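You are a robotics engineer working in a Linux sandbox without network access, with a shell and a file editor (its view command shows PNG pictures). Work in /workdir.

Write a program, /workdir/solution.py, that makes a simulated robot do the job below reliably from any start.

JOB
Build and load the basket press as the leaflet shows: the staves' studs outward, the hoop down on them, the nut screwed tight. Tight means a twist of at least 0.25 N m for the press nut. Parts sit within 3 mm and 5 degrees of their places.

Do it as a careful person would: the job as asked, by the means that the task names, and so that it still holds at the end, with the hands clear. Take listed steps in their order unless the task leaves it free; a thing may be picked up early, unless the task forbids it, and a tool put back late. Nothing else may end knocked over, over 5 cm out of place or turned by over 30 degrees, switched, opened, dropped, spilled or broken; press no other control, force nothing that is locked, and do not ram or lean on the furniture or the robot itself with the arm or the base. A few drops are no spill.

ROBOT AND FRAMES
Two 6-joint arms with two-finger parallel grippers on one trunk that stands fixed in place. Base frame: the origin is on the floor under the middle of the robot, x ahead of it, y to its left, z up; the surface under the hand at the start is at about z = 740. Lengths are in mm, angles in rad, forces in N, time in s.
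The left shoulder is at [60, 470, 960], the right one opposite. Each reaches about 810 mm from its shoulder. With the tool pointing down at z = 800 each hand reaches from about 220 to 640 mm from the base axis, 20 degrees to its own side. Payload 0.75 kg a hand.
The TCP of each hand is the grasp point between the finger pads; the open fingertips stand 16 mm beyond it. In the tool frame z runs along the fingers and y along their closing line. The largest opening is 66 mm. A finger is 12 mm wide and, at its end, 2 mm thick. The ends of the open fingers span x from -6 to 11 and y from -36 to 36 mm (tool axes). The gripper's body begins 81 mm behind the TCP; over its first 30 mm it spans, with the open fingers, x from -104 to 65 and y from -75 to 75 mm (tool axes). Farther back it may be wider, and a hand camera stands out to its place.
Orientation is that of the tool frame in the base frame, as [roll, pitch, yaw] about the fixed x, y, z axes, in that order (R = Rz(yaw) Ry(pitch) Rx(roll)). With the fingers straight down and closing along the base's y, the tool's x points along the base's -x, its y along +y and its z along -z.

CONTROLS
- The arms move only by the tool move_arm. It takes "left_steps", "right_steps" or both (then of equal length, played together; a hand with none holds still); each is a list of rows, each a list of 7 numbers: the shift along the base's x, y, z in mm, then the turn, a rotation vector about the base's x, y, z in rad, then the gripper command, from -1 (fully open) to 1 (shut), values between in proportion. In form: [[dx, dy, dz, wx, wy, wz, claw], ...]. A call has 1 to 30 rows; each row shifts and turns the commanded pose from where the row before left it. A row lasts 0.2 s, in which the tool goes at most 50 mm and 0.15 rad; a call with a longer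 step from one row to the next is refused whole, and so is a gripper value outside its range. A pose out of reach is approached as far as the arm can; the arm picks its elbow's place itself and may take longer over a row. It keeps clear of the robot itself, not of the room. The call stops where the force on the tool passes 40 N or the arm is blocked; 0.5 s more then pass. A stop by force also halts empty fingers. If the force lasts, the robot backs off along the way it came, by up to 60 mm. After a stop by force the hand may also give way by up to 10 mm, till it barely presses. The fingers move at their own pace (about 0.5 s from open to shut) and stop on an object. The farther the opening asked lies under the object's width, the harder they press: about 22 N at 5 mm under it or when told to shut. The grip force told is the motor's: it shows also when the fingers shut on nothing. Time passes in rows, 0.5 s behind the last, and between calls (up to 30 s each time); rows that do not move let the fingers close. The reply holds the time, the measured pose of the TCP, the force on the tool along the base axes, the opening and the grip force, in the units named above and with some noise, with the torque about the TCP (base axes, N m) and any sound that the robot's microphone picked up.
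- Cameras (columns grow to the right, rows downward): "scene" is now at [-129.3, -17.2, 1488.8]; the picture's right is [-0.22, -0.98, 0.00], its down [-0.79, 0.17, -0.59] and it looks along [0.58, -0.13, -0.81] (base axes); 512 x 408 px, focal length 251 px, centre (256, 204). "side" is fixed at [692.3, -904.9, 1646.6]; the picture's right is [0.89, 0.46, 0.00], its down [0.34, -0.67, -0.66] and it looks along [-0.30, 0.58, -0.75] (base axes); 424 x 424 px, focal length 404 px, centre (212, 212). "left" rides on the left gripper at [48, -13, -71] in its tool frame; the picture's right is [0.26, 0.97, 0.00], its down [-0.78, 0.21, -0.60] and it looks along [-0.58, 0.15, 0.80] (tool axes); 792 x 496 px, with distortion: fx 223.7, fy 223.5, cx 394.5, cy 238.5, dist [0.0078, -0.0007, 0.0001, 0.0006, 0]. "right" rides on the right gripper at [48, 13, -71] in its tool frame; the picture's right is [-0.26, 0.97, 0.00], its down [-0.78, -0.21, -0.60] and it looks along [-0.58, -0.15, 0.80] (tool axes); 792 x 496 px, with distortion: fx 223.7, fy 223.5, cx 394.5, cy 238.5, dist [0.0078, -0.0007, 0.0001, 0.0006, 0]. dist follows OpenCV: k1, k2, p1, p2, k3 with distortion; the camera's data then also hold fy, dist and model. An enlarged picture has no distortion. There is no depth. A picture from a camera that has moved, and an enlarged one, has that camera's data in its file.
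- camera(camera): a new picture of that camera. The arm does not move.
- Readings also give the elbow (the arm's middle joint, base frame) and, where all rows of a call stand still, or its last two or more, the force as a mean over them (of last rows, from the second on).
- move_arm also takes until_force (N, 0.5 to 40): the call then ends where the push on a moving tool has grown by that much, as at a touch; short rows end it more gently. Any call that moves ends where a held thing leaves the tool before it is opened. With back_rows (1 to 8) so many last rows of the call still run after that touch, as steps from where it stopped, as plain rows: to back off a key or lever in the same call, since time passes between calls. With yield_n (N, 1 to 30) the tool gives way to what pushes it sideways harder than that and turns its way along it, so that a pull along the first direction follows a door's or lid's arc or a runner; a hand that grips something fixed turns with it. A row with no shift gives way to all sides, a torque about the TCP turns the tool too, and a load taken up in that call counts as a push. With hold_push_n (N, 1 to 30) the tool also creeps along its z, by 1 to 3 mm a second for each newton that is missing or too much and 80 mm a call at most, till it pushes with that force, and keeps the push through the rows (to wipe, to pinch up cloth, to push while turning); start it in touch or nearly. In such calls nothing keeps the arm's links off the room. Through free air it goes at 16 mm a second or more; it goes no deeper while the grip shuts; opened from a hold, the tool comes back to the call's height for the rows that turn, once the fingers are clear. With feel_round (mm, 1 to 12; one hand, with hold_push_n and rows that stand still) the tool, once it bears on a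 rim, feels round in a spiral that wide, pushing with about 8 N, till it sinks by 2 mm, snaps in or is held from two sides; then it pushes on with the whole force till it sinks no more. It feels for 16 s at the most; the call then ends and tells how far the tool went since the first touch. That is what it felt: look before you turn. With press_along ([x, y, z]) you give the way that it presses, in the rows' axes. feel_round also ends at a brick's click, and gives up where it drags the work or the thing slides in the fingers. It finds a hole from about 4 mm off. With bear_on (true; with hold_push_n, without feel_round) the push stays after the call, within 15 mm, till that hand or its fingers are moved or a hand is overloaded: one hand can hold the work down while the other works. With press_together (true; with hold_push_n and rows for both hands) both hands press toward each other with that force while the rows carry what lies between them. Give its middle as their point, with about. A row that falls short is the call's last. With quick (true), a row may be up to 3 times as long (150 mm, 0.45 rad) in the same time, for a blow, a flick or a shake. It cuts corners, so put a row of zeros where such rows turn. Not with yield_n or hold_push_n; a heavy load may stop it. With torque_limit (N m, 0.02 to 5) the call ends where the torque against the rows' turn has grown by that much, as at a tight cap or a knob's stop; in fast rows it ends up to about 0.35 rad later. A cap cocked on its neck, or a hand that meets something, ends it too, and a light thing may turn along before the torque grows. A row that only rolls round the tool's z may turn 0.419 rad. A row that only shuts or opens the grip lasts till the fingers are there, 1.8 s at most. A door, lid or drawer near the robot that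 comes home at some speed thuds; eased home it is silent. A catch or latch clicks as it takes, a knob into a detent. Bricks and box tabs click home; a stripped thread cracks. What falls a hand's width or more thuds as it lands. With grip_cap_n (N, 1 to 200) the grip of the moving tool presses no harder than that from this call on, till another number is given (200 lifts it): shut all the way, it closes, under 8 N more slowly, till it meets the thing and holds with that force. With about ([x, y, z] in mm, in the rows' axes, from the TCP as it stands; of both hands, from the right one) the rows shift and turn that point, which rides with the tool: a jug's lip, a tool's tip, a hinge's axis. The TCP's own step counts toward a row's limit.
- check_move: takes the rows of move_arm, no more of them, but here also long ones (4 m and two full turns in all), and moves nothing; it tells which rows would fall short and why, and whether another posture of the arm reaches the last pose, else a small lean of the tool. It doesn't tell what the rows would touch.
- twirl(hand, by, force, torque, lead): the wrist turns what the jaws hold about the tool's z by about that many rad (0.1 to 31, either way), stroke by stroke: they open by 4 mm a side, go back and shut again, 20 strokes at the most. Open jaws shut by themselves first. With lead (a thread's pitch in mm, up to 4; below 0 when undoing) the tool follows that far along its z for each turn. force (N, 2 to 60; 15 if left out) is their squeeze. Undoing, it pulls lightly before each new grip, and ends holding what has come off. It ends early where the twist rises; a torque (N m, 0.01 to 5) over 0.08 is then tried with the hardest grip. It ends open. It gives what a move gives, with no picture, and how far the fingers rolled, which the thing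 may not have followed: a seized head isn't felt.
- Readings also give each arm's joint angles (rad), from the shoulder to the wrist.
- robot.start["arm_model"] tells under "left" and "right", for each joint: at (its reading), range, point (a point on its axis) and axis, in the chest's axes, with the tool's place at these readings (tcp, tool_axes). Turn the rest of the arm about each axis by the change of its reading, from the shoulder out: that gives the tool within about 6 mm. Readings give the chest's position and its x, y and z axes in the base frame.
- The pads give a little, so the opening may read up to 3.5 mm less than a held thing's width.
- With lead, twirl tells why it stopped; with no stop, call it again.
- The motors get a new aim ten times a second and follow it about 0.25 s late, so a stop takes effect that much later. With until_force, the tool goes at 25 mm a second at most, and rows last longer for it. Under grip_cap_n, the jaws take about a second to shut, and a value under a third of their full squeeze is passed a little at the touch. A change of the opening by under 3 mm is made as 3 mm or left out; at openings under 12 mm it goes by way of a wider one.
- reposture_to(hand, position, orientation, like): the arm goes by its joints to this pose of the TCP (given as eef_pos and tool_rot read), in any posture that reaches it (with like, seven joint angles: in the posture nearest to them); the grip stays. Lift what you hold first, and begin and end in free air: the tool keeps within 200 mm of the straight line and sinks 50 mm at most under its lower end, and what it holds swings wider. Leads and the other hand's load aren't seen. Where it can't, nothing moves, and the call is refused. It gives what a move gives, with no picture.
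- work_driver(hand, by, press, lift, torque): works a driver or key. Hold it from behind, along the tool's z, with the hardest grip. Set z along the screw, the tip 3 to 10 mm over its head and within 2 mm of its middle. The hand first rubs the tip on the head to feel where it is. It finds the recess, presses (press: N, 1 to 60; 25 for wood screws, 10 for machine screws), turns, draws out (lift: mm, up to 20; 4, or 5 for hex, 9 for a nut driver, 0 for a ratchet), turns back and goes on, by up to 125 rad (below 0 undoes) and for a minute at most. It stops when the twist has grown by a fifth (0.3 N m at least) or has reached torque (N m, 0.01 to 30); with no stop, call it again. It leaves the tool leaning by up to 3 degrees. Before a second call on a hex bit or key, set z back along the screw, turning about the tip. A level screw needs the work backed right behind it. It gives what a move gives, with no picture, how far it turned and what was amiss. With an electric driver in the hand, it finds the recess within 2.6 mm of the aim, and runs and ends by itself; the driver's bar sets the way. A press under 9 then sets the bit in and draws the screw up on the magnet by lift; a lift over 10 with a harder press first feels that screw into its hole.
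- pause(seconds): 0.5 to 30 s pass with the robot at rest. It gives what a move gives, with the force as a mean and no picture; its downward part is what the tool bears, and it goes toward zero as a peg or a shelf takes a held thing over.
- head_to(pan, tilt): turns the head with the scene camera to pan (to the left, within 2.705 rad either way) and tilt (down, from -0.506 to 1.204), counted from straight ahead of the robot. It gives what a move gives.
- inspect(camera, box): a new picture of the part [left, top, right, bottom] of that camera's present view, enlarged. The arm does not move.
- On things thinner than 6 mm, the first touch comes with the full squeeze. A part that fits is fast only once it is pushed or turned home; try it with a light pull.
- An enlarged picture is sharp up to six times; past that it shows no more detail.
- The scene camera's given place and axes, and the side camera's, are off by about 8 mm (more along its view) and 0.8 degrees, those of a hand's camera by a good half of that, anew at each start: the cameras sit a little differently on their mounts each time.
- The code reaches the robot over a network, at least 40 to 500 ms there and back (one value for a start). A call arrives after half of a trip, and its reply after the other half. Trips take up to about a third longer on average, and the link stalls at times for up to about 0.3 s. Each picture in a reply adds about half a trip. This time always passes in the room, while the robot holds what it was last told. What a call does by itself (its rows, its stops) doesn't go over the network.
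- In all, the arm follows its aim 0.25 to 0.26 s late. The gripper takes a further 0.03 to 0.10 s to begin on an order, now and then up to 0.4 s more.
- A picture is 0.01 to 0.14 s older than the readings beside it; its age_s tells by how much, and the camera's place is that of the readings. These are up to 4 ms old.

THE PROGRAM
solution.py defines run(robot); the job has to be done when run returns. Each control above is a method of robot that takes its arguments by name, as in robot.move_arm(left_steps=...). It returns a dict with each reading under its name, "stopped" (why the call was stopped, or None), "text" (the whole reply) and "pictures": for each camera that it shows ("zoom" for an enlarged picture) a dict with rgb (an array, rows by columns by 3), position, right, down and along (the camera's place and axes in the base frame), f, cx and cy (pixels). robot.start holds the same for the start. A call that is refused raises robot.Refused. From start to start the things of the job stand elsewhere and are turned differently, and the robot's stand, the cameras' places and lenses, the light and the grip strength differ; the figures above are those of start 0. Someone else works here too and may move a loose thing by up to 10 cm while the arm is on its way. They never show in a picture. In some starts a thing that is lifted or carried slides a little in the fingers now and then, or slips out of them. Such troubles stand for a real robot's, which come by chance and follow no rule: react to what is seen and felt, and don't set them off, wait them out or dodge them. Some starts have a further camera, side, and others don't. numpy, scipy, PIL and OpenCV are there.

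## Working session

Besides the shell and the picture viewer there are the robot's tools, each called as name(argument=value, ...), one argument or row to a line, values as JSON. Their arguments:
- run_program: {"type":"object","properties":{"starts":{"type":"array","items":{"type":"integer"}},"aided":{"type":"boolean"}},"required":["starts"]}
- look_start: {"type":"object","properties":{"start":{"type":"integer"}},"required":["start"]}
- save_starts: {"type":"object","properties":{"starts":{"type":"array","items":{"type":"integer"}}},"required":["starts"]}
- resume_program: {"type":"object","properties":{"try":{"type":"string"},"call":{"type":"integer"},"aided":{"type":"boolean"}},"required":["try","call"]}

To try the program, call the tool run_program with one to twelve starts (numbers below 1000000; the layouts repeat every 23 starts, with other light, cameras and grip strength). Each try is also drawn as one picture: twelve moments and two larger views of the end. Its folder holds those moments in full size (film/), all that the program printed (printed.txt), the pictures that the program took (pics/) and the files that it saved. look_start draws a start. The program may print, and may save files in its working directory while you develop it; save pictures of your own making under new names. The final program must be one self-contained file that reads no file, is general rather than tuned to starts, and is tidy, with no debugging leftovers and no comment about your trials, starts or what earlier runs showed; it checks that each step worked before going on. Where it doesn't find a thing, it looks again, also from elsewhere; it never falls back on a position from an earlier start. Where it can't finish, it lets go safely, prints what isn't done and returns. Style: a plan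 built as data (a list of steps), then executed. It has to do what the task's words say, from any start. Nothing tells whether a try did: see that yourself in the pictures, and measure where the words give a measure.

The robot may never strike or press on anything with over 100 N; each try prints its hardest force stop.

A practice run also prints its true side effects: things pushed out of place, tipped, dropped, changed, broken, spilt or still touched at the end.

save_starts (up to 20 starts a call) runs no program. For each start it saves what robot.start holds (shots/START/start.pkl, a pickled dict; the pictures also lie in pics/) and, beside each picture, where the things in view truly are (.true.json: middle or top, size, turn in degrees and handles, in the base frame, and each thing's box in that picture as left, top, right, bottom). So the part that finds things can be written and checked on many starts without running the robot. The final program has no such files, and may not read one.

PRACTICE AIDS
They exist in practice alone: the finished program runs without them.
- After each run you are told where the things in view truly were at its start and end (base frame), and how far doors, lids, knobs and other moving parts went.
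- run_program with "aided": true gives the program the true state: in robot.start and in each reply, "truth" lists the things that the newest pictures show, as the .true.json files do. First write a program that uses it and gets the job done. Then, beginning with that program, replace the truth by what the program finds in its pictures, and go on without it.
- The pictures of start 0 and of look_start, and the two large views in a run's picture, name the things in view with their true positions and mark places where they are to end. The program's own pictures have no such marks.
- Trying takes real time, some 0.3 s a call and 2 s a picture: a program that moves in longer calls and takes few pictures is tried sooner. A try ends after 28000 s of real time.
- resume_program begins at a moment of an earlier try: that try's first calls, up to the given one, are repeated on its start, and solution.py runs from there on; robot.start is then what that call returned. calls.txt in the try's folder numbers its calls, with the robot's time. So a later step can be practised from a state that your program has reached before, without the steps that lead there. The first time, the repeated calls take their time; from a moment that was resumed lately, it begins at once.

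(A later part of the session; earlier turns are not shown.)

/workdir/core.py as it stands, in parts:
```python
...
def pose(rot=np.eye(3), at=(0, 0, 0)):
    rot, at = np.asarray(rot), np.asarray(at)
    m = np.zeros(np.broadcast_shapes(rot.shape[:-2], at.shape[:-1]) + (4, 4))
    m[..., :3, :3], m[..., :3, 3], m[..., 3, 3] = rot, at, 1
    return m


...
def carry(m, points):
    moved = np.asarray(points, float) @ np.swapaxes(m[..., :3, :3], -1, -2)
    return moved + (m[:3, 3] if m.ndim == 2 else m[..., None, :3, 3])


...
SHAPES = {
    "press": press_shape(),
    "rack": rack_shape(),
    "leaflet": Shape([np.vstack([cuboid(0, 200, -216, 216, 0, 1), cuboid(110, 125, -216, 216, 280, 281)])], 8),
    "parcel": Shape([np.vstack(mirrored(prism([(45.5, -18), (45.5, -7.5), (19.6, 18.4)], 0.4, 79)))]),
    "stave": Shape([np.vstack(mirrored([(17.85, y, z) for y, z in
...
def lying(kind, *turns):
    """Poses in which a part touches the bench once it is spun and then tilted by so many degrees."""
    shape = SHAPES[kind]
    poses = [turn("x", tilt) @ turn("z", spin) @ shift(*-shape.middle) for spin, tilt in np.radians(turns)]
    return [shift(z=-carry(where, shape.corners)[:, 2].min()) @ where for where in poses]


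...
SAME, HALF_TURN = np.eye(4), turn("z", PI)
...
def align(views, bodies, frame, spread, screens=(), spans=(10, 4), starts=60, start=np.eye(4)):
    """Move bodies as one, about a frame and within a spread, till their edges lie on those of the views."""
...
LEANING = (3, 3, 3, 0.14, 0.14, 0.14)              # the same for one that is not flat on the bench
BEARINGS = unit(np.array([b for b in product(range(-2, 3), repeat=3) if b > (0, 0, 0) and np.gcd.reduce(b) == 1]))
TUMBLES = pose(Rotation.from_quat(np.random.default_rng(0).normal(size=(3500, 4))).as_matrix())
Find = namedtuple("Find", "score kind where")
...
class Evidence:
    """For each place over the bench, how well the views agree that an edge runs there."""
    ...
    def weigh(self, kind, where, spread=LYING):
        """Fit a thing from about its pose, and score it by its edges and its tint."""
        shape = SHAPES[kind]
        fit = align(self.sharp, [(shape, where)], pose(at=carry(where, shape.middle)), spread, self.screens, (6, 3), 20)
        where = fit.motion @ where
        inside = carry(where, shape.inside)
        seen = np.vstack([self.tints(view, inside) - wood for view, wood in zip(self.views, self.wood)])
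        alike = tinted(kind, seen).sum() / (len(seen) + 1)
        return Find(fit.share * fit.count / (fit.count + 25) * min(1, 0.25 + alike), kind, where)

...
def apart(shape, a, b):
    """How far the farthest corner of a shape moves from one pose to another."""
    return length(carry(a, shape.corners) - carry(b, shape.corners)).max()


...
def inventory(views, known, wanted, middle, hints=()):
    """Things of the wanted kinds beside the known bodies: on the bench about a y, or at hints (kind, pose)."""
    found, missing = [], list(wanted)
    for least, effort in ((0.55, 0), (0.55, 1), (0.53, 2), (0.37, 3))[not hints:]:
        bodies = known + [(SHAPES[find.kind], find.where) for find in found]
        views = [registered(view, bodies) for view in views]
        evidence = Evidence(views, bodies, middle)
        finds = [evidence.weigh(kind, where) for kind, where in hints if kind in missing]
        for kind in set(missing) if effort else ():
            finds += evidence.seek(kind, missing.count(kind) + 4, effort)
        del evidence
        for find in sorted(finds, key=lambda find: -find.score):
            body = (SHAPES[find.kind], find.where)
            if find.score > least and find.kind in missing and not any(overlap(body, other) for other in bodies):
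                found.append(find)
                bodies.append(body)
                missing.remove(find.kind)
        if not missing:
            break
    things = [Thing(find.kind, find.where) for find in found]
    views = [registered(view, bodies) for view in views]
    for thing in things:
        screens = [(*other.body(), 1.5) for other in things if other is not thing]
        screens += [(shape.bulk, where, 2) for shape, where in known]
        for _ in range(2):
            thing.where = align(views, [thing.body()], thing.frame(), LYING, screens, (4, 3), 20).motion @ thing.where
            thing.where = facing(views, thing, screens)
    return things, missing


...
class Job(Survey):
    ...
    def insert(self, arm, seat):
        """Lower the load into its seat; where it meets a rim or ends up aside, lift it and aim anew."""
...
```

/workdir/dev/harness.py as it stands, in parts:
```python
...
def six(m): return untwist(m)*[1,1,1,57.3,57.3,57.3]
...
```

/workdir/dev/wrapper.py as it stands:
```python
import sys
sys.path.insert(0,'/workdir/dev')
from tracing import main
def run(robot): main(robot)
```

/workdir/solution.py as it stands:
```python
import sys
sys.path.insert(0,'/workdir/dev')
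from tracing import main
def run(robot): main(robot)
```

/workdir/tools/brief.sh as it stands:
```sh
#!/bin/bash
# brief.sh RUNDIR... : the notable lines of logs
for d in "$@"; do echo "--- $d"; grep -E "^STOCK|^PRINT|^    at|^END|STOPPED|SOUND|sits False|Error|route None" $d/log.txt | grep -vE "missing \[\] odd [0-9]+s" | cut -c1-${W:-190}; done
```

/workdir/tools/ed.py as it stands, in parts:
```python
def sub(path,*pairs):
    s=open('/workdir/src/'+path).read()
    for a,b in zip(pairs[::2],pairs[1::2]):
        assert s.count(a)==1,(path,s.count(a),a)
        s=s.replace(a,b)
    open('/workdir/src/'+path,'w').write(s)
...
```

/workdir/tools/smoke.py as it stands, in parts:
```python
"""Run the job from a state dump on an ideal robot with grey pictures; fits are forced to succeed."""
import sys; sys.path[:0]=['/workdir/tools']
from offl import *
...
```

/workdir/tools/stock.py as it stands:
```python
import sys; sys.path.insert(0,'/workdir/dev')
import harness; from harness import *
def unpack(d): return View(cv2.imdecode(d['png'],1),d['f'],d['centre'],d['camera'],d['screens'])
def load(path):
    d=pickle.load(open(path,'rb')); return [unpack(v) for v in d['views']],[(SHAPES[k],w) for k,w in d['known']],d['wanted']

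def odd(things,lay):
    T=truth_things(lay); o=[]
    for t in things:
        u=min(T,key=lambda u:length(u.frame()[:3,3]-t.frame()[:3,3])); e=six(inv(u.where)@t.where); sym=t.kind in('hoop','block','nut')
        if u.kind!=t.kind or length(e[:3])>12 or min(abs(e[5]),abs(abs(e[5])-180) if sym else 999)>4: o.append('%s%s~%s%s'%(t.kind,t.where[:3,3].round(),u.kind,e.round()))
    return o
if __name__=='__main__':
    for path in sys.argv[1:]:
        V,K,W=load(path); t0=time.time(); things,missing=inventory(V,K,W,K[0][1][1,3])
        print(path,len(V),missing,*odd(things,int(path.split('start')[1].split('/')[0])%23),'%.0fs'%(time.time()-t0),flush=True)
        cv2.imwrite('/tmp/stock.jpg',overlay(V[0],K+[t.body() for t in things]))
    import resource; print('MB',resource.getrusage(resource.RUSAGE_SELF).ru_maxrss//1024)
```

```bash
cd /workdir; cp core.py /tmp/core_old.py; cat > /tmp/e.py <<'EOF'
import sys; sys.path.insert(0,'/workdir/tools')
from ed import *
sub('4_find.py','''        shape = SHAPES[kind]
        fit = align(self.sharp, [(shape, where)], pose(at=carry(where, shape.middle)), spread, self.screens, (6, 3), 20)
        where = fit.motion @ where
''','''        shape, frame = SHAPES[kind], pose(at=carry(where, SHAPES[kind].middle))
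        fit = align(self.sharp, [(shape, where)], frame, spread, self.screens, (6, 3), 20)
        where, share = fit.motion @ where, fit.share
        if 0.27 < share < 0.47:
            fits = [align([view], [(shape, where)], frame, DISCORD, self.screens, (5,), 8) for view in self.sharp]
            share = max(share, 0.72 * sum(one.share * one.count for one in fits) / sum(one.count + 1 for one in fits))
''','return Find(fit.share * fit.count','return Find(share * fit.count','''BEARINGS = ''','''DISCORD = (1.5, 1.5, 1.5, 1e-4, 1e-4, 1e-4)        # how far the views may differ on where a thing is
BEARINGS = ''')
EOF
python3 /tmp/e.py; tools/build.sh; awk 'length>120' core.py
cat > /tmp/reg.py <<'EOF'
import sys; sys.path.insert(0,'/workdir/tools')
from stock import *
import importlib.util
sp=importlib.util.spec_from_file_location('old','/tmp/core_old.py'); old=importlib.util.module_from_spec(sp); sp.loader.exec_module(old)
for path in sys.argv[1:]:
    V,K,W=load(path); t0=time.time(); A,ma=inventory(V,K,W,K[0][1][1,3]); t1=time.time()
    names={id(v):k for k,v in SHAPES.items()}
    B,mb=old.inventory(V,[(old.SHAPES[names[id(s)]],w) for s,w in K],W,K[0][1][1,3]); t2=time.time()
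    o=[]
    for a in A:
        d=min([min(apart(a.shape,a.where@tw,b.where) for tw in (SAME,HALF_TURN)[:1+(a.kind in('hoop','block','nut'))]) for b in B if b.kind==a.kind]+[999])
        if d>4: o.append('%s%s d%.0f'%(a.kind,six(a.where).round(),d))
    print(path,len(W),'missing new',ma,'old',mb,*o,'%.0fs/%.0fs'%(t1-t0,t2-t1),flush=True)
EOF
(OMP_NUM_THREADS=1 timeout 560 python3 /tmp/reg.py runs/061_start150/stock2.pkl runs/061_start146/stock1.pkl runs/044_start108/stock2.pkl runs/044_start103/stock2.pkl runs/044_start105/stock4.pkl runs/051_start134/stock2.pkl > /tmp/r1.txt 2>&1 &  OMP_NUM_THREADS=1 timeout 560 python3 /tmp/reg.py runs/061_start149/stock1.pkl runs/044_start107/stock2.pkl runs/044_start105/stock2.pkl runs/048_start128/stock4.pkl runs/048_start103/stock2.pkl runs/044_start103/stock4.pkl runs/044_start108/stock4.pkl > /tmp/r2.txt 2>&1; wait); cat /tmp/r1.txt /tmp/r2.txt
```

```text
runs/061_start150/stock2.pkl 14 missing new ['board'] old ['board'] 128s/118s
runs/061_start146/stock1.pkl 16 missing new [] old [] 104s/107s
runs/061_start149/stock1.pkl 16 missing new [] old [] 129s/121s
runs/044_start107/stock2.pkl 12 missing new [] old [] 45s/49s
```

```bash
cd /workdir; cat > /tmp/dbg.py <<'EOF'
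import sys; sys.path.insert(0,'/workdir/tools')
from stock import *
seek=Evidence.seek
def s2(self,kind,count,effort=1):
    t0=time.time(); r=seek(self,kind,count,effort)
    print('   ',kind,effort,'%.0fs'%(time.time()-t0),' '.join('%.2f%s/%d'%(f.score,carry(f.where,SHAPES[kind].middle).round().astype(int),np.degrees(np.arccos(.9999*f.where[2,2]))) for f in r[:count-2]),flush=True)
    return r
Evidence.seek=s2
V,K,W=load(sys.argv[1]); things,missing=inventory(V,K,W,K[0][1][1,3]); print(missing,[(t.kind,t.where[:3,3].round()) for t in things if t.where[1,3]<-250])
EOF
(OMP_NUM_THREADS=1 python3 /tmp/dbg.py runs/061_start150/stock2.pkl > /tmp/r1.txt 2>&1 & OMP_NUM_THREADS=1 python3 /tmp/dbg.py runs/061_start149/stock1.pkl > /tmp/r2.txt 2>&1; wait); cat /tmp/r1.txt /tmp/r2.txt
```

```text
    stave 1 2s 0.75[587  65 792]/0 0.69[ 570 -203  793]/0 0.65[360 148 792]/0 0.62[441 245 792]/0 0.57[455 377 793]/0 0.50[631 405 796]/0 0.48[643 211 791]/0 0.38[ 449 -480  794]/0 0.16[608 208 793]/0 0.16[447 343 791]/0
    board 1 1s 0.50[ 504 -309  753]/0 0.34[ 486 -553  754]/0 0.26[ 485 -303  753]/0 0.20[ 468 -312  753]/0
    block 1 0s 0.53[ 347 -298  754]/0 0.48[ 354 -413  756]/0 0.05[465 295 754]/0 0.03[542  95 752]/0
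    hoop 1 1s 0.53[ 701 -374  748]/0 0.04[ 599 -295  746]/0 0.03[ 503 -213  750]/0
    nut 1 1s 0.59[ 378 -157  757]/0 0.13[605  77 755]/0 0.04[ 683 -297  756]/0
    block 2 2s 0.57[ 346 -299  753]/0 0.50[ 353 -413  753]/0 0.10[650 417 772]/90 0.10[650 417 772]/89
    hoop 2 1s 0.53[ 701 -374  748]/0 0.04[ 599 -295  746]/0 0.03[ 504 -213  750]/0
    stave 2 4s 0.55[630 403 796]/0 0.52[643 211 791]/0 0.44[ 449 -484  789]/0 0.11[447 342 790]/0 0.10[460  95 741]/85
    board 2 3s 0.49[ 503 -310  753]/0 0.36[ 485 -554  754]/0 0.31[ 503 -309  750]/179 0.27[673 421 763]/89
    block 3 38s 0.54[ 353 -413  753]/0 0.51[ 353 -413  753]/0 0.51[ 353 -414  753]/0
    hoop 3 33s 0.53[ 702 -379  746]/0 0.47[ 701 -374  748]/0 0.43[ 698 -373  748]/0
    stave 3 32s 0.52[643 211 791]/0 0.51[643 214 792]/0 0.51[643 209 792]/0 0.51[643 209 792]/0
    board 3 32s 0.49[ 503 -310  753]/0 0.45[ 503 -310  753]/0 0.43[ 504 -313  753]/0 0.37[ 485 -554  754]/0
['board'] [('block', array([ 347., -300.,  740.])), ('block', array([ 353., -413.,  740.])), ('hoop', array([ 702., -379.,  738.])), ('board', array([ 503., -310.,  740.])), ('stave', array([ 448., -478.,  740.]))]
    nut 1 1s 0.62[300 -80 756]/0 0.13[284  12 758]/0 0.05[ 323 -474  755]/0
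    board 1 1s 0.66[ 316 -268  753]/0 0.50[ 329 -485  753]/0 0.29[ 331 -236  753]/0 0.22[ 349 -283  753]/0
    parcel 1 1s 0.52[305  12 780]/0 0.50[306 108 780]/0 0.21[489 -67 780]/0 0.19[587 170 779]/0
    hoop 1 1s 0.61[ 555 -368  749]/0 0.04[483 186 747]/0 0.04[265  79 747]/0
    block 1 0s 0.49[ 567 -624  754]/0 0.45[ 337 -636  751]/0 0.11[ 325 -604  756]/0 0.10[189 116 752]/0
    stave 1 1s 0.74[490 -38 792]/0 0.73[631  71 792]/0 0.69[596 -59 792]/0 0.66[389 153 792]/0 0.66[603 174 792]/0 0.57[291 240 791]/0 0.51[ 582 -223  795]/0 0.50[385 331 790]/0 0.26[592 161 792]/0 0.20[487  -3 792]/0
    board 2 3s 0.52[ 329 -485  753]/0 0.29[ 328 -485  750]/179 0.19[ 298 -468  752]/0
    block 2 2s 0.50[ 567 -626  752]/0 0.41[ 336 -634  751]/0 0.10[ 326 -606  754]/0 0.10[189 116 753]/0
    parcel 2 2s 0.57[305  12 780]/0 0.52[307 107 779]/0 0.52[307 107 779]/0 0.18[294  39 779]/0
    stave 2 3s 0.51[ 582 -223  794]/0 0.48[385 331 790]/0 0.33[305  29 757]/90 0.20[595 171 797]/0
    board 3 38s 0.52[ 329 -485  753]/0 0.49[ 329 -485  753]/0 0.49[ 329 -485  753]/0
    block 3 34s 0.51[ 567 -626  752]/0 0.47[ 567 -626  753]/0 0.47[ 567 -626  753]/0 0.43[ 567 -620  759]/1
    parcel 3 30s 0.60[307 107 779]/0 0.56[307 108 780]/0 0.56[307 108 780]/0
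    stave 3 32s 0.57[ 583 -218  792]/0 0.57[ 583 -218  792]/0 0.57[ 583 -218  792]/0 0.57[ 583 -218  792]/0
[] [('board', array([ 316., -268.,  740.])), ('hoop', array([ 555., -368.,  740.])), ('board', array([ 329., -485.,  739.])), ('block', array([ 567., -626.,  739.])), ('block', array([ 336., -635.,  738.]))]
```

```bash
cd /workdir; cat > /tmp/e.py <<'EOF'
import sys; sys.path.insert(0,'/workdir/tools')
from ed import *
sub('4_find.py','(0.53, 2), (0.37, 3))','(0.53, 2), (0.37, 3), (0.37, 2))')
EOF
python3 /tmp/e.py; tools/build.sh; awk 'length>120' core.py; (OMP_NUM_THREADS=1 python3 /tmp/dbg.py runs/061_start150/stock2.pkl > /tmp/r1.txt 2>&1 & OMP_NUM_THREADS=1 python3 tools/smoke.py runs/028_start99 99 > /tmp/r2.txt 2>&1; wait); tail -n 2 /tmp/r1.txt;  tail -n 3 /tmp/r2.txt; sed -n '/fill block 1/,/tighten/p' runs/061_start151/log.txt | grep -E "^==|^##|PRINT|sits|confirm|route" | cut -c1-170; grep -B8 -A3 "PRINT Trouble" runs/061_start151/log.txt | cut -c1-200
```

```text
    board 2 3s 0.48[ 486 -555  752]/0 0.36[ 503 -312  747]/179 0.05[253  42 762]/89
[] [('block', array([ 347., -300.,  740.])), ('block', array([ 353., -413.,  740.])), ('hoop', array([ 702., -378.,  739.])), ('board', array([ 503., -310.,  740.])), ('stave', array([ 447., -478.,  740.])), ('board', array([ 486., -555.,  738.]))]
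Trouble: the nut has seized above the blocks
The press is built and the nut is tight.
700 calls 140s
## 501 fill block 1 t=1065
== 501 block 0 right from [ 410. -638.  740.] to [ 435. -181.  882.] more 0 cost 1.0 w 26 pad [  0. -21.  24.] lean 1 swivel 0.00 0 0.6s
   525 confirm 0.58/1066 [ 0.   0.1  0.4 -0.  -0.2  0.3] | 0.78/115 [ 1.1  0.   0.5  0.3  0.4 -0.4]
      sits True [ 1.   0.1  0.   0.   0.  -0.4]
## 525 fill block 0 t=1112
== 525 block 1 right from [ 361. -421.  740.] to [ 436. -223.  882.] more 0 cost 1.0 w 26 pad [  0. -21.  24.] lean 1 swivel 0.00 0 0.6s
   550 confirm 0.56/1154 [-0.5 -0.4  0.5 -0.2 -0.1  0.4] | 0.80/148 [ 0.2  1.5  0.2  0.5 -0.1  0.1]
      sits True [0.2 1.6 0.  0.  0.  0.1]
## 550 set_nut t=1156
   552 confirm 0.76/387 [-0.1  0.2  0.1  0.  -0.1  0. ] | 0.80/108 [-0.2  0.5 -0.1 -0.1 -0.4  0.5]
      sits True [-0.1  0.4  0.   0.   0.   0.5]
   553 confirm 0.76/387 [ 0.  -0.1  0.1  0.   0.   0. ] | 0.93/47 [0.5 2.1 0.3 0.3 0.1 0.3]
      sits False [0.5 2.1 0.3 0.3 0.1 0.3]
   554 confirm 0.74/380 [ 0.   0.2  0.1 -0.1 -0.  -0. ] | 0.77/79 [ 0.  -0.9  0.   0.3 -0.2  0.4]
      sits True [ 0.1 -0.9  0.   0.   0.   0.4]
   555 confirm 0.75/387 [-0.1  0.2  0.2 -0.  -0.   0. ] | 0.74/128 [-1.  -0.7  0.1 -0.3 -0.5 -0.1]
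      sits True [-0.9 -0.8  0.   0.   0.  -0. ]
== 555 block 0 right from [ 436. -182.  882.] to [ 340. -520.  740.] more 1 cost 4.9 w 26 pad [  0. -21.  24.] lean 1 swivel 0.00 0 0.8s
== 571 block 0 right from [ 436. -223.  882.] to [ 500. -540.  740.] more 1 cost 4.9 w 26 pad [ 0. 21. 24.] lean 1 swivel 0.00 0 1.0s
== 590 board 1 right from [ 463. -203.  870.] to [ 461. -202.  870.] more 0 cost 0.5 w 13.4 pad [ 0. -2. 21.] lean 1 swivel 0.00 0 0.7s
   611 confirm 0.54/632 [ 0.2  0.3  0.3  0.2 -0.1  0.3] | 0.73/157 [-0.5 -0.4 -0.8 -1.   0.8  0.2]
      sits True [-0.7 -0.6  0.   0.   0.   0.2]
== 611 block 0 right from [ 501. -541.  739.] to [ 435. -181.  882.] more 0 cost 1.0 w 26 pad [  0. -21.  24.] lean 1 swivel 0.00 0 0.8s
PRINT Trouble: a block is not where it should be
== 653 block 0 right from [ 561. -572.  739.] to [ 435. -181.  882.] more 0 cost 1.0 w 26 pad [ 0. 21. 24.] lean 1 swivel 0.00 0 0.7s
   677 confirm 0.57/993 [0.1 0.2 0.2 0.1 0.1 0. ] | 0.84/149 [ 0.4 -1.4  0.3  0.1  0.2  0.4]
      sits True [ 0.4 -1.4  0.   0.   0.   0.4]
== 677 block 1 right from [ 341. -521.  740.] to [ 436. -223.  882.] more 0 cost 1.0 w 26 pad [  0. -21.  24.] lean 1 swivel 0.00 0 0.5s
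   707 confirm 0.55/1079 [-0.6 -0.3  0.5 -0.1 -0.   0.3] | 0.78/99 [ 0.1  1.1  0.1  0.  -0.2  0.1]
      sits True [0.1 1.1 0.  0.  0.  0.1]
   709 confirm 0.75/383 [ 0.1 -0.1  0.1  0.   0.   0. ] | 0.92/34 [-0.5  0.3 -0.2  0.2  0.2  0.4]
      sits True [-0.6  0.3  0.   0.   0.   0.4]
   710 confirm 0.75/380 [-0.   0.2  0.1 -0.1 -0.  -0. ] | 0.74/74 [ 0.8  0.1 -0.2 -0.2 -0.2 -1.5]
      sits True [ 0.8  0.   0.   0.   0.  -1.5]
   711 confirm 0.77/383 [-0.   0.1  0.1 -0.1 -0.   0. ] | 0.78/108 [-0.2  0.1 -0.1 -0.1 -0.5  0.2]
      sits True [-0.1  0.1  0.   0.   0.   0.2]
   712 confirm 0.74/387 [-0.   0.1  0.2 -0.  -0.   0. ] | 0.73/161 [ 0.3 -1.6  0.3 -0.2 -0.1  0.3]
      sits True [ 0.3 -1.6  0.   0.   0.   0.3]
      route None 0.7s
      route None 0.7s
      route None 0.8s
      route None 1.3s
      route None 0.4s
      route None 0.5s
      route None 0.8s
      route None 0.8s
== 712 nut 0 right from [ 301. -177.  741.] to [ 436. -202.  920.] more 0 cost 2.8 w 26 pad [ 0.  0. 16.] lean 30 swivel 0.00 0 13.1s
      route 3 3.3s
   736 confirm 0.61/565 [0.3 0.  0.4 0.3 0.2 0. ] | 0.67/230 [-0.5  0.3 -1.  -0.3  0.1  0.5]
      sits True [-0.5  0.3  0.   0.   0.   0.5]
## 736 tighten t=1540
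   604 gauge 0.82/152 [ 0.  -0.7 -0.2 -0.3  0.9 -0.3] | 0.44/405 [ 0.2  0.5  0.5  0.2 -0.   0.3]
      off [ 0.1  0.9  5.9 -0.8 -0.1 -0.1] held [ 0.5 -0.5  0.2 -0.4  0.3  0.3] w 13.1 F [ 0.5 -0.2  0.5]
   606 gauge 0.78/60 [-0.6 -0.5  0.1 -0.5  0.4 -0.4] | 0.48/387 [ 0.4  0.4  0.3  0.2 -0.   0.3]
      off [ 0.  -0.9 -0.4 -0.3  0.  -0.1] held [ 0.5 -0.5  0.2 -0.4  0.3  0.3] w 13.1 F [ 4.8  3.6 -1.5]
   611 confirm 0.54/632 [ 0.2  0.3  0.3  0.2 -0.1  0.3] | 0.73/157 [-0.5 -0.4 -0.8 -1.   0.8  0.2]
      sits True [-0.7 -0.6  0.   0.   0.   0.2]
== 611 block 0 right from [ 501. -541.  739.] to [ 435. -181.  882.] more 0 cost 1.0 w 26 pad [  0. -21.  24.] lean 1 swivel 0.00 0 0.8s
   613 locate 0.13/148 [ 23.6 -10.4   1.    0.1  -0.   -1. ] | 0.03/148 [20.3 -6.5  0.6  0.   0.  -1.8] | 0.02/147 [ 3.8  0.1  0.1  0.  -0.  -1.1] | 0.02/150 [13.5 -1.7 -0.1 -0.  -0.  -1.3]
PRINT Trouble: a block is not where it should be
    at locate < pick < carry_out < fill < set_nut < attempt
STOCK 2 9 views missing [] odd block[ 341. -521.  740.]~board[  21.   14.   -0.   -1.   -0. -102.] block[ 561. -572.  739.]~hoop[132.  42.  -1.   0.   0.  58.] 57s
== 653 block 0 right from [ 561. -572.  739.] to [ 435. -181.  882.] more 0 cost 1.0 w 26 pad [ 0. 21. 24.] lean 1 swivel 0.00 0 0.7s
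```

```bash
cd /workdir; cp core.py dev/core_v8.py; cp dev/wrapper.py solution.py
```

```text
(no output)
```

run_program(
  starts=[152,153,154,155],
)

```text
start 152: the program ran to its end; ended at 2359 s after 1115 calls; force stops 0; side effects: none; picture: runs/062_start152/film.png
truly, at the start (base frame, mm): oak stave middle [616.0, 197.0, 792.0], turned 12.0 degrees; oak stave middle [629.0, 247.0, 792.0], turned 21.0 degrees; oak stave middle [247.0, -109.0, 792.0], turned 78.0 degrees; oak stave middle [529.0, -275.0, 792.0], turned 136.0 degrees; oak stave middle [381.0, 233.0, 792.0], turned -72.0 degrees; oak stave middle [554.0, -3.0, 792.0], turned -110.0 degrees; oak stave middle [313.0, -132.0, 792.0], turned -6.0 degrees; oak stave middle [375.0, 323.0, 792.0], turned 2.0 degrees; iron hoop middle [501.0, -445.0, 748.0], turned -89.0 degrees; pomace parcel middle [645.0, 81.0, 780.0], turned 72.0 degrees; half board middle [369.0, -308.0, 753.0], turned -89.0 degrees; press block middle [515.0, -602.0, 753.0], turned -158.0 degrees; pomace parcel middle [319.0, 126.0, 780.0], turned -96.0 degrees; half board middle [274.0, -437.0, 753.0], turned -98.0 degrees; press block middle [277.0, -621.0, 753.0], turned -96.0 degrees; press nut middle [277.0, -308.0, 756.0], turned 132.0 degrees
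truly, at the end (base frame, mm): oak stave middle [472.0, -107.0, 842.0], turned 135.0 degrees; oak stave middle [388.0, -192.0, 842.0], turned -45.0 degrees; oak stave middle [472.0, -192.0, 842.0], turned 46.0 degrees; oak stave middle [490.0, -150.0, 842.0], turned 90.0 degrees; oak stave middle [430.0, -210.0, 842.0], turned 0.0 degrees; oak stave middle [389.0, -108.0, 842.0], turned -135.0 degrees; oak stave middle [430.0, -91.0, 842.0], turned -180.0 degrees; oak stave middle [371.0, -150.0, 842.0], turned -90.0 degrees; iron hoop middle [430.0, -150.0, 872.0], turned -90.0 degrees; pomace parcel middle [403.0, -150.0, 830.0], turned 90.0 degrees; half board middle [455.0, -150.0, 883.0], turned -91.0 degrees; press block middle [431.0, -129.0, 895.0], turned -91.0 degrees; pomace parcel middle [459.0, -151.0, 830.0], turned -90.0 degrees; half board middle [405.0, -149.0, 883.0], turned 90.0 degrees; press block middle [431.0, -171.0, 895.0], turned 90.0 degrees; press nut middle [430.0, -150.0, 924.0], turned -163.0 degrees
The press is built and the nut is tight.

start 153: the program ran to its end; ended at 1775 s after 774 calls; force stops 0; side effects: none; picture: runs/062_start153/film.png
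truly, at the start (base frame, mm): oak stave middle [429.0, 127.0, 792.0], turned 146.0 degrees; oak stave middle [308.0, -43.0, 792.0], turned -142.0 degrees; oak stave middle [666.0, -66.0, 792.0], turned 157.0 degrees; oak stave middle [318.0, -134.0, 792.0], turned 176.0 degrees; oak stave middle [399.0, 197.0, 792.0], turned 143.0 degrees; oak stave middle [561.0, -89.0, 792.0], turned 80.0 degrees; oak stave middle [293.0, 11.0, 792.0], turned -165.0 degrees; oak stave middle [458.0, -2.0, 792.0], turned -86.0 degrees; iron hoop middle [607.0, -570.0, 748.0], turned 96.0 degrees; pomace parcel middle [396.0, -13.0, 780.0], turned -70.0 degrees; half board middle [368.0, -342.0, 753.0], turned -95.0 degrees; press block middle [311.0, -573.0, 753.0], turned 60.0 degrees; pomace parcel middle [660.0, -176.0, 780.0], turned -106.0 degrees; half board middle [455.0, -485.0, 753.0], turned 5.0 degrees; press block middle [593.0, -321.0, 753.0], turned 84.0 degrees; press nut middle [314.0, 145.0, 756.0], turned -28.0 degrees
truly, at the end (base frame, mm): oak stave middle [480.0, -260.0, 842.0], turned 0.0 degrees; oak stave middle [522.0, -159.0, 842.0], turned 135.0 degrees; oak stave middle [438.0, -242.0, 842.0], turned -45.0 degrees; oak stave middle [522.0, -242.0, 842.0], turned 45.0 degrees; oak stave middle [420.0, -201.0, 842.0], turned -90.0 degrees; oak stave middle [480.0, -141.0, 842.0], turned 180.0 degrees; oak stave middle [539.0, -200.0, 842.0], turned 90.0 degrees; oak stave middle [438.0, -158.0, 842.0], turned -135.0 degrees; iron hoop middle [480.0, -199.0, 872.0], turned 90.0 degrees; pomace parcel middle [506.0, -201.0, 830.0], turned -90.0 degrees; half board middle [505.0, -199.0, 883.0], turned -89.0 degrees; press block middle [479.0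, -179.0, 895.0], turned 89.0 degrees; pomace parcel middle [452.0, -199.0, 830.0], turned 90.0 degrees; half board middle [454.0, -201.0, 883.0], turned 90.0 degrees; press block middle [480.0, -222.0, 895.0], turned 90.0 degrees; press nut middle [480.0, -200.0, 924.0], turned -159.0 degrees
Trouble: the parcel has left the fingers
The press is built and the nut is tight.

start 154: the program ran to its end; ended at 1814 s after 855 calls; force stops 0; side effects: none; picture: runs/062_start154/film.png
truly, at the start (base frame, mm): oak stave middle [447.0, 107.0, 792.0], turned -77.0 degrees; oak stave middle [370.0, -101.0, 792.0], turned 168.0 degrees; oak stave middle [519.0, 290.0, 792.0], turned -125.0 degrees; oak stave middle [330.0, -35.0, 792.0], turned 30.0 degrees; oak stave middle [645.0, 255.0, 792.0], turned -179.0 degrees; oak stave middle [437.0, -3.0, 792.0], turned -69.0 degrees; oak stave middle [653.0, 112.0, 792.0], turned 7.0 degrees; oak stave middle [561.0, -28.0, 792.0], turned 128.0 degrees; iron hoop middle [533.0, -391.0, 748.0], turned -175.0 degrees; pomace parcel middle [362.0, 99.0, 780.0], turned 1.0 degrees; half board middle [358.0, -295.0, 753.0], turned 117.0 degrees; press block middle [406.0, -628.0, 753.0], turned 148.0 degrees; pomace parcel middle [332.0, 219.0, 780.0], turned 127.0 degrees; half board middle [374.0, -492.0, 753.0], turned -107.0 degrees; press block middle [522.0, -599.0, 753.0], turned 113.0 degrees; press nut middle [339.0, -185.0, 756.0], turned -104.0 degrees
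truly, at the end (base frame, mm): oak stave middle [522.0, -192.0, 842.0], turned 45.0 degrees; oak stave middle [522.0, -108.0, 842.0], turned 135.0 degrees; oak stave middle [438.0, -108.0, 842.0], turned -135.0 degrees; oak stave middle [539.0, -150.0, 842.0], turned 90.0 degrees; oak stave middle [480.0, -210.0, 842.0], turned 0.0 degrees; oak stave middle [480.0, -90.0, 842.0], turned 180.0 degrees; oak stave middle [438.0, -192.0, 842.0], turned -45.0 degrees; oak stave middle [421.0, -150.0, 842.0], turned -90.0 degrees; iron hoop middle [481.0, -150.0, 872.0], turned -90.0 degrees; pomace parcel middle [507.0, -152.0, 830.0], turned -90.0 degrees; half board middle [455.0, -150.0, 883.0], turned 90.0 degrees; press block middle [479.0, -130.0, 895.0], turned -91.0 degrees; pomace parcel middle [454.0, -151.0, 830.0], turned 90.0 degrees; half board middle [506.0, -151.0, 883.0], turned -90.0 degrees; press block middle [480.0, -171.0, 895.0], turned 90.0 degrees; press nut middle [480.0, -150.0, 924.0], turned -147.0 degrees
Trouble: the stave has shifted too far in the fingers
The press is built and the nut is tight.

start 155: the program ran to its end; ended at 1333 s after 681 calls; force stops 0; side effects: none; picture: runs/062_start155/film.png
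truly, at the start (base frame, mm): oak stave middle [596.0, 47.0, 792.0], turned 147.0 degrees; oak stave middle [592.0, 137.0, 792.0], turned 64.0 degrees; oak stave middle [251.0, 58.0, 792.0], turned -124.0 degrees; oak stave middle [371.0, 95.0, 792.0], turned 79.0 degrees; oak stave middle [265.0, -8.0, 792.0], turned -38.0 degrees; oak stave middle [298.0, -205.0, 792.0], turned -129.0 degrees; oak stave middle [490.0, -138.0, 792.0], turned -170.0 degrees; oak stave middle [579.0, -79.0, 792.0], turned 173.0 degrees; iron hoop middle [550.0, -524.0, 748.0], turned 10.0 degrees; pomace parcel middle [320.0, -312.0, 780.0], turned -118.0 degrees; half board middle [337.0, -724.0, 753.0], turned 179.0 degrees; press block middle [309.0, -592.0, 753.0], turned -111.0 degrees; pomace parcel middle [360.0, -77.0, 780.0], turned -131.0 degrees; half board middle [367.0, -466.0, 753.0], turned 108.0 degrees; press block middle [577.0, -657.0, 753.0], turned -84.0 degrees; press nut middle [580.0, -160.0, 756.0], turned 115.0 degrees
truly, at the end (base frame, mm): oak stave middle [371.0, -250.0, 842.0], turned -90.0 degrees; oak stave middle [388.0, -292.0, 842.0], turned -45.0 degrees; oak stave middle [472.0, -208.0, 842.0], turned 135.0 degrees; oak stave middle [430.0, -309.0, 842.0], turned 0.0 degrees; oak stave middle [472.0, -292.0, 842.0], turned 45.0 degrees; oak stave middle [430.0, -190.0, 842.0], turned -180.0 degrees; oak stave middle [490.0, -250.0, 842.0], turned 90.0 degrees; oak stave middle [388.0, -208.0, 842.0], turned -135.0 degrees; iron hoop middle [430.0, -249.0, 872.0], turned -90.0 degrees; pomace parcel middle [456.0, -250.0, 830.0], turned -91.0 degrees; half board middle [457.0, -251.0, 883.0], turned -90.0 degrees; press block middle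 [430.0, -271.0, 895.0], turned -91.0 degrees; pomace parcel middle [403.0, -249.0, 830.0], turned 89.0 degrees; half board middle [406.0, -250.0, 883.0], turned 90.0 degrees; press block middle [430.0, -230.0, 895.0], turned 89.0 degrees; press nut middle [430.0, -250.0, 924.0], turned -71.0 degrees
The press is built and the nut is tight.
```

```bash
cd /workdir; tools/brief.sh runs/062_start15[2-5]; grep -E "^==|^##|PRINT|sits False" runs/062_start152/log.txt | cut -c1-150
```

```text
--- runs/062_start152
STOCK 2 9 views missing [] odd stave[359.  20. 740.]~parcel[101.  51.  -0.  -0.   0. -54.] stave[ 320. -520.  739.]~board[ 76.  57.  -1.  -0.  -1. 129.] 92s
STOCK 3 9 views missing [] odd stave[359.  20. 740.]~parcel[101.  51.   0.  -0.   0. -54.] stave[ 320. -521.  739.]~board[ 76.  57.  -1.  -1.  -1. 129.] 53s
STOCK 4 9 views missing [] odd stave[359.  20. 740.]~parcel[102.  51.  -0.  -0.   0. -54.] stave[ 320. -520.  740.]~board[ 76.  57.  -0.  -1.  -1. 129.] 50s
STOCK 5 9 views missing [] odd stave[359.  19. 740.]~parcel[102.  51.  -0.  -0.  -0. -54.] stave[ 320. -521.  740.]~board[ 76.  57.   0.  -1.  -1. 129.] 92s
   STOPPED 392 stopped in row 5 (left hand): the held thing left the tool; the commanded pose is now the measured one
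      sits False [ 0.8  2.4 -0.4  0.2  0.3  0.5]
      sits False [-0.9 -1.4  0.5  0.1  0.   1.8]
      sits False [ 0.3  1.8 -0.5 -0.4 -0.1  0.7]
      sits False [-0.7 -2.   0.4  0.2 -0.7  0. ]
   STOPPED 1092 stopped in row 5 (right hand): the torque grew by the amount asked; the commanded pose is now the measured one
PRINT The press is built and the nut is tight.
END 1115 calls t=2359 real 1700
--- runs/062_start153
   STOPPED 134 stopped in row 4 (right hand): the held thing left the tool; the commanded pose is now the measured one
PRINT Trouble: the parcel has left the fingers
    at in_hand < pick < carry_out < fill < attempt
STOCK 2 9 views missing [] odd stave[ 300. -458.  740.]~block[94. 67. -0. -0. -0.  1.] 14s
      sits False [-3.4  2.3  0.2 -0.   0.2 -2.4]
   STOPPED 752 stopped in row 3 (right hand): the torque grew by the amount asked; the commanded pose is now the measured one
PRINT The press is built and the nut is tight.
END 774 calls t=1774 real 1071
--- runs/062_start154
      route None 0.5s
      route None 0.5s
PRINT Trouble: the stave has shifted too far in the fingers
    at holding < insert < carry_out < fill < attempt
      sits False [ 1.  -1.6  0.5  0.2  0.2 -0.3]
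   STOPPED 843 stopped in row 8 (right hand): the torque grew by the amount asked; the commanded pose is now the measured one
PRINT The press is built and the nut is tight.
END 855 calls t=1814 real 1208
--- runs/062_start155
   STOPPED 656 stopped in row 3 (right hand): the torque grew by the amount asked; the commanded pose is now the measured one
PRINT The press is built and the nut is tight.
END 681 calls t=1333 real 962
## 0 find_fixtures t=0
## 14 calibrate t=9
## 64 take_stock t=170
## 105 fetch t=232
## 105 fill parcel 1 t=232
== 105 parcel 1 right from [323. 127. 740.] to [ 460. -149.  790.] more 0 cost 1.6 w 36.4 pad [15.  0. 71.] lean 30 swivel 0.00 0 1.6s
## 130 fill parcel 0 t=311
== 130 stave 0 left from [620. 202. 739.] to [360.  20. 740.] more 1 cost 2.9 w 10 pad [ 0.  0. 92.] lean 15 swivel 0.00 0 1.8s
== 149 stave 0 right from [558.  -3. 740.] to [ 320. -520.  740.] more 1 cost 3.7 w 10 pad [ 0.  0. 92.] lean 30 swivel 0.00 0 0.9s
== 377 parcel 0 left from [651.  85. 740.] to [320. 100. 740.] more 1 cost 9.7 w 36.4 pad [ 0.  0. 76.] lean 45 swivel 0.67 4 2.6s
== 394 parcel 0 right from [323. 108. 739.] to [ 405. -149.  790.] more 0 cost 1.5 w 36.4 pad [-15.   0.  71.] lean 30 swivel 0.00 0 0.9s
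## 419 fill stave 7 t=954
== 419 stave 7 right from [359.  19. 740.] to [ 473. -109.  790.] more 0 cost 1.1 w 10 pad [ 0.  0. 92.] lean 1 swivel 0.00 0 1.0s
## 443 fill stave 6 t=1003
== 443 stave 6 right from [ 529. -276.  740.] to [ 489. -149.  790.] more 0 cost 1.1 w 10 pad [ 0.  0. 92.] lean 1 swivel 0.00 0 0.9s
## 466 fill stave 5 t=1037
== 466 stave 0 right from [ 316. -129.  740.] to [432. -92. 790.] more 0 cost 1.1 w 10 pad [ 0.  0. 92.] lean 1 swivel 0.00 0 0.8s
## 489 fill stave 4 t=1087
== 489 stave 5 right from [ 248. -108.  740.] to [ 473. -190.  790.] more 0 cost 1.1 w 10 pad [ 0.  0. 92.] lean 1 swivel 0.00 0 0.9s
## 510 fill stave 3 t=1125
== 510 stave 1 right from [ 320. -521.  740.] to [ 392. -109.  790.] more 0 cost 1.1 w 10 pad [ 0.  0. 92.] lean 1 swivel 0.00 0 0.8s
## 530 fill stave 2 t=1164
== 530 stave 4 left from [386. 234. 739.] to [300.  20. 740.] more 1 cost 2.8 w 10 pad [ 0.  0. 92.] lean 1 swivel 0.00 0 2.2s
== 547 stave 4 right from [301.  19. 740.] to [ 432. -206.  790.] more 0 cost 1.1 w 10 pad [ 0.  0. 92.] lean 1 swivel 0.00 0 0.9s
## 568 fill stave 1 t=1248
== 568 stave 2 left from [378. 325. 739.] to [360.  20. 740.] more 1 cost 2.8 w 10 pad [ 0.  0. 92.] lean 1 swivel 0.00 0 1.6s
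== 586 stave 2 right from [360.  21. 740.] to [ 375. -149.  790.] more 0 cost 1.1 w 10 pad [ 0.  0. 92.] lean 1 swivel 0.00 0 0.7s
## 615 fill stave 0 t=1340
== 615 stave 3 left from [630. 249. 739.] to [300.  20. 740.] more 1 cost 2.9 w 10 pad [ 0.  0. 92.] lean 15 swivel 0.00 0 0.9s
== 632 stave 3 right from [298.  20. 740.] to [ 392. -190.  790.] more 0 cost 1.1 w 10 pad [ 0.  0. 92.] lean 1 swivel 0.00 0 0.9s
## 655 fill hoop 0 t=1427
== 655 hoop 0 right from [ 502. -444.  741.] to [ 432. -149.  864.] more 0 cost 0.8 w 28.8 pad [-77.   0.  15.] lean 1 swivel 0.00 0 0.9s
## 673 fill board 1 t=1462
== 673 board 1 right from [ 371. -307.  740.] to [ 458. -149.  870.] more 0 cost 0.6 w 13.4 pad [ 0. -2. 21.] lean 1 swivel 0.00 0 0.7s
## 695 fill board 0 t=1500
== 695 board 0 right from [ 277. -436.  740.] to [ 407. -149.  870.] more 0 cost 0.6 w 13.4 pad [ 0. -2. 21.] lean 1 swivel 0.00 0 0.4s
## 718 fill block 1 t=1543
== 718 block 0 right from [ 514. -598.  743.] to [ 432. -128.  882.] more 0 cost 1.2 w 26 pad [ 0. 21. 24.] lean 15 swivel 0.00 0 0.7s
## 738 fill block 0 t=1581
== 738 block 1 right from [ 279. -620.  740.] to [ 433. -171.  882.] more 0 cost 1.2 w 26 pad [ 0. 21. 24.] lean 1 swivel 0.00 0 0.5s
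## 761 set_nut t=1625
      sits False [ 0.8  2.4 -0.4  0.2  0.3  0.5]
== 767 block 0 right from [ 432. -127.  882.] to [ 500. -560.  740.] more 1 cost 5.3 w 26 pad [  0. -21.  24.] lean 1 swivel 0.00 0 0.8s
== 783 block 0 right from [ 434. -170.  882.] to [ 500. -380.  740.] more 1 cost 5.2 w 26 pad [  0. -21.  24.] lean 1 swivel 0.00 0 1.0s
== 799 board 1 right from [ 460. -150.  870.] to [ 458. -149.  870.] more 0 cost 0.7 w 13.4 pad [ 0. -2. 21.] lean 1 swivel 0.00 0 0.4s
== 820 block 0 right from [ 501. -560.  740.] to [ 432. -128.  882.] more 0 cost 1.2 w 26 pad [  0. -21.  24.] lean 15 swivel 0.00 0 0.7s
      sits False [-0.9 -1.4  0.5  0.1  0.   1.8]
== 841 block 0 right from [ 430. -127.  882.] to [ 432. -128.  882.] more 0 cost 2.0 w 26 pad [  0. -21.  24.] lean 1 swivel 0.00 0 0.4s
== 861 block 1 right from [ 503. -380.  739.] to [ 433. -171.  882.] more 0 cost 1.2 w 26 pad [ 0. 21. 24.] lean 15 swivel 0.00 0 0.5s
      sits False [ 0.3  1.8 -0.5 -0.4 -0.1  0.7]
== 888 block 1 right from [ 435. -171.  882.] to [ 433. -171.  882.] more 0 cost 2.0 w 26 pad [  0. -21.  24.] lean 15 swivel 0.00 0 0.6s
      sits False [-0.7 -2.   0.4  0.2 -0.7  0. ]
== 919 block 1 right from [ 435. -171.  882.] to [ 433. -171.  882.] more 0 cost 1.9 w 26 pad [  0. -21.  24.] lean 1 swivel 0.00 0 0.5s
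== 941 nut 0 right from [ 280. -307.  741.] to [ 432. -149.  920.] more 0 cost 0.5 w 26 pad [ 0.  0. 16.] lean 1 swivel 0.00 0 1.0s
## 963 tighten t=1992
PRINT The press is built and the nut is tight.
```

```bash
cd /workdir && cmp core.py dev/core_v8.py && echo same && awk 'length>120' core.py | wc -l && wc -l core.py && ls runs | tail -5 && head -60 core.py
```

```text
same
0
2039 core.py
061_start151
062_start152
062_start153
062_start154
062_start155
"""Build and load the basket press with two arms, guided by edge models of its parts."""
from collections import namedtuple
from contextlib import suppress
from copy import copy
from functools import lru_cache
from itertools import cycle, product

import cv2
import numpy as np
from scipy.optimize import least_squares
from scipy.spatial import ConvexHull
from scipy.spatial.transform import Rotation

cv2.setNumThreads(1)
PI = np.pi


# ---------------------------------------------------------------- poses (4 x 4, mm and rad)

def pose(rot=np.eye(3), at=(0, 0, 0)):
    rot, at = np.asarray(rot), np.asarray(at)
    m = np.zeros(np.broadcast_shapes(rot.shape[:-2], at.shape[:-1]) + (4, 4))
    m[..., :3, :3], m[..., :3, 3], m[..., 3, 3] = rot, at, 1
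    return m


def shift(x=0.0, y=0.0, z=0.0):
    return pose(at=np.stack(np.broadcast_arrays(x, y, z), -1))


def turn(axis, angle):
    i, j = {"x": (1, 2), "y": (2, 0), "z": (0, 1)}[axis]
    m = np.zeros(np.shape(angle) + (4, 4)) + np.eye(4)
    m[..., i, i] = m[..., j, j] = np.cos(angle)
    m[..., j, i], m[..., i, j] = np.sin(angle), -np.sin(angle)
    return m


def inv(m):
    back = np.swapaxes(m[..., :3, :3], -1, -2)
    return pose(back, -(back @ m[..., :3, 3:])[..., 0])


def carry(m, points):
    moved = np.asarray(points, float) @ np.swapaxes(m[..., :3, :3], -1, -2)
    return moved + (m[:3, 3] if m.ndim == 2 else m[..., None, :3, 3])


def twist(six):
    """The pose that shifts by the first three numbers and turns by the last three."""
    six = np.array(six, float)
    return pose(Rotation.from_rotvec(six[..., 3:]).as_matrix(), six[..., :3])


def untwist(m):
    return np.concatenate([m[..., :3, 3], Rotation.from_matrix(m[..., :3, :3]).as_rotvec()], -1)


def levelled(where, height):
    """A pose without its tilt, at a given height."""
```

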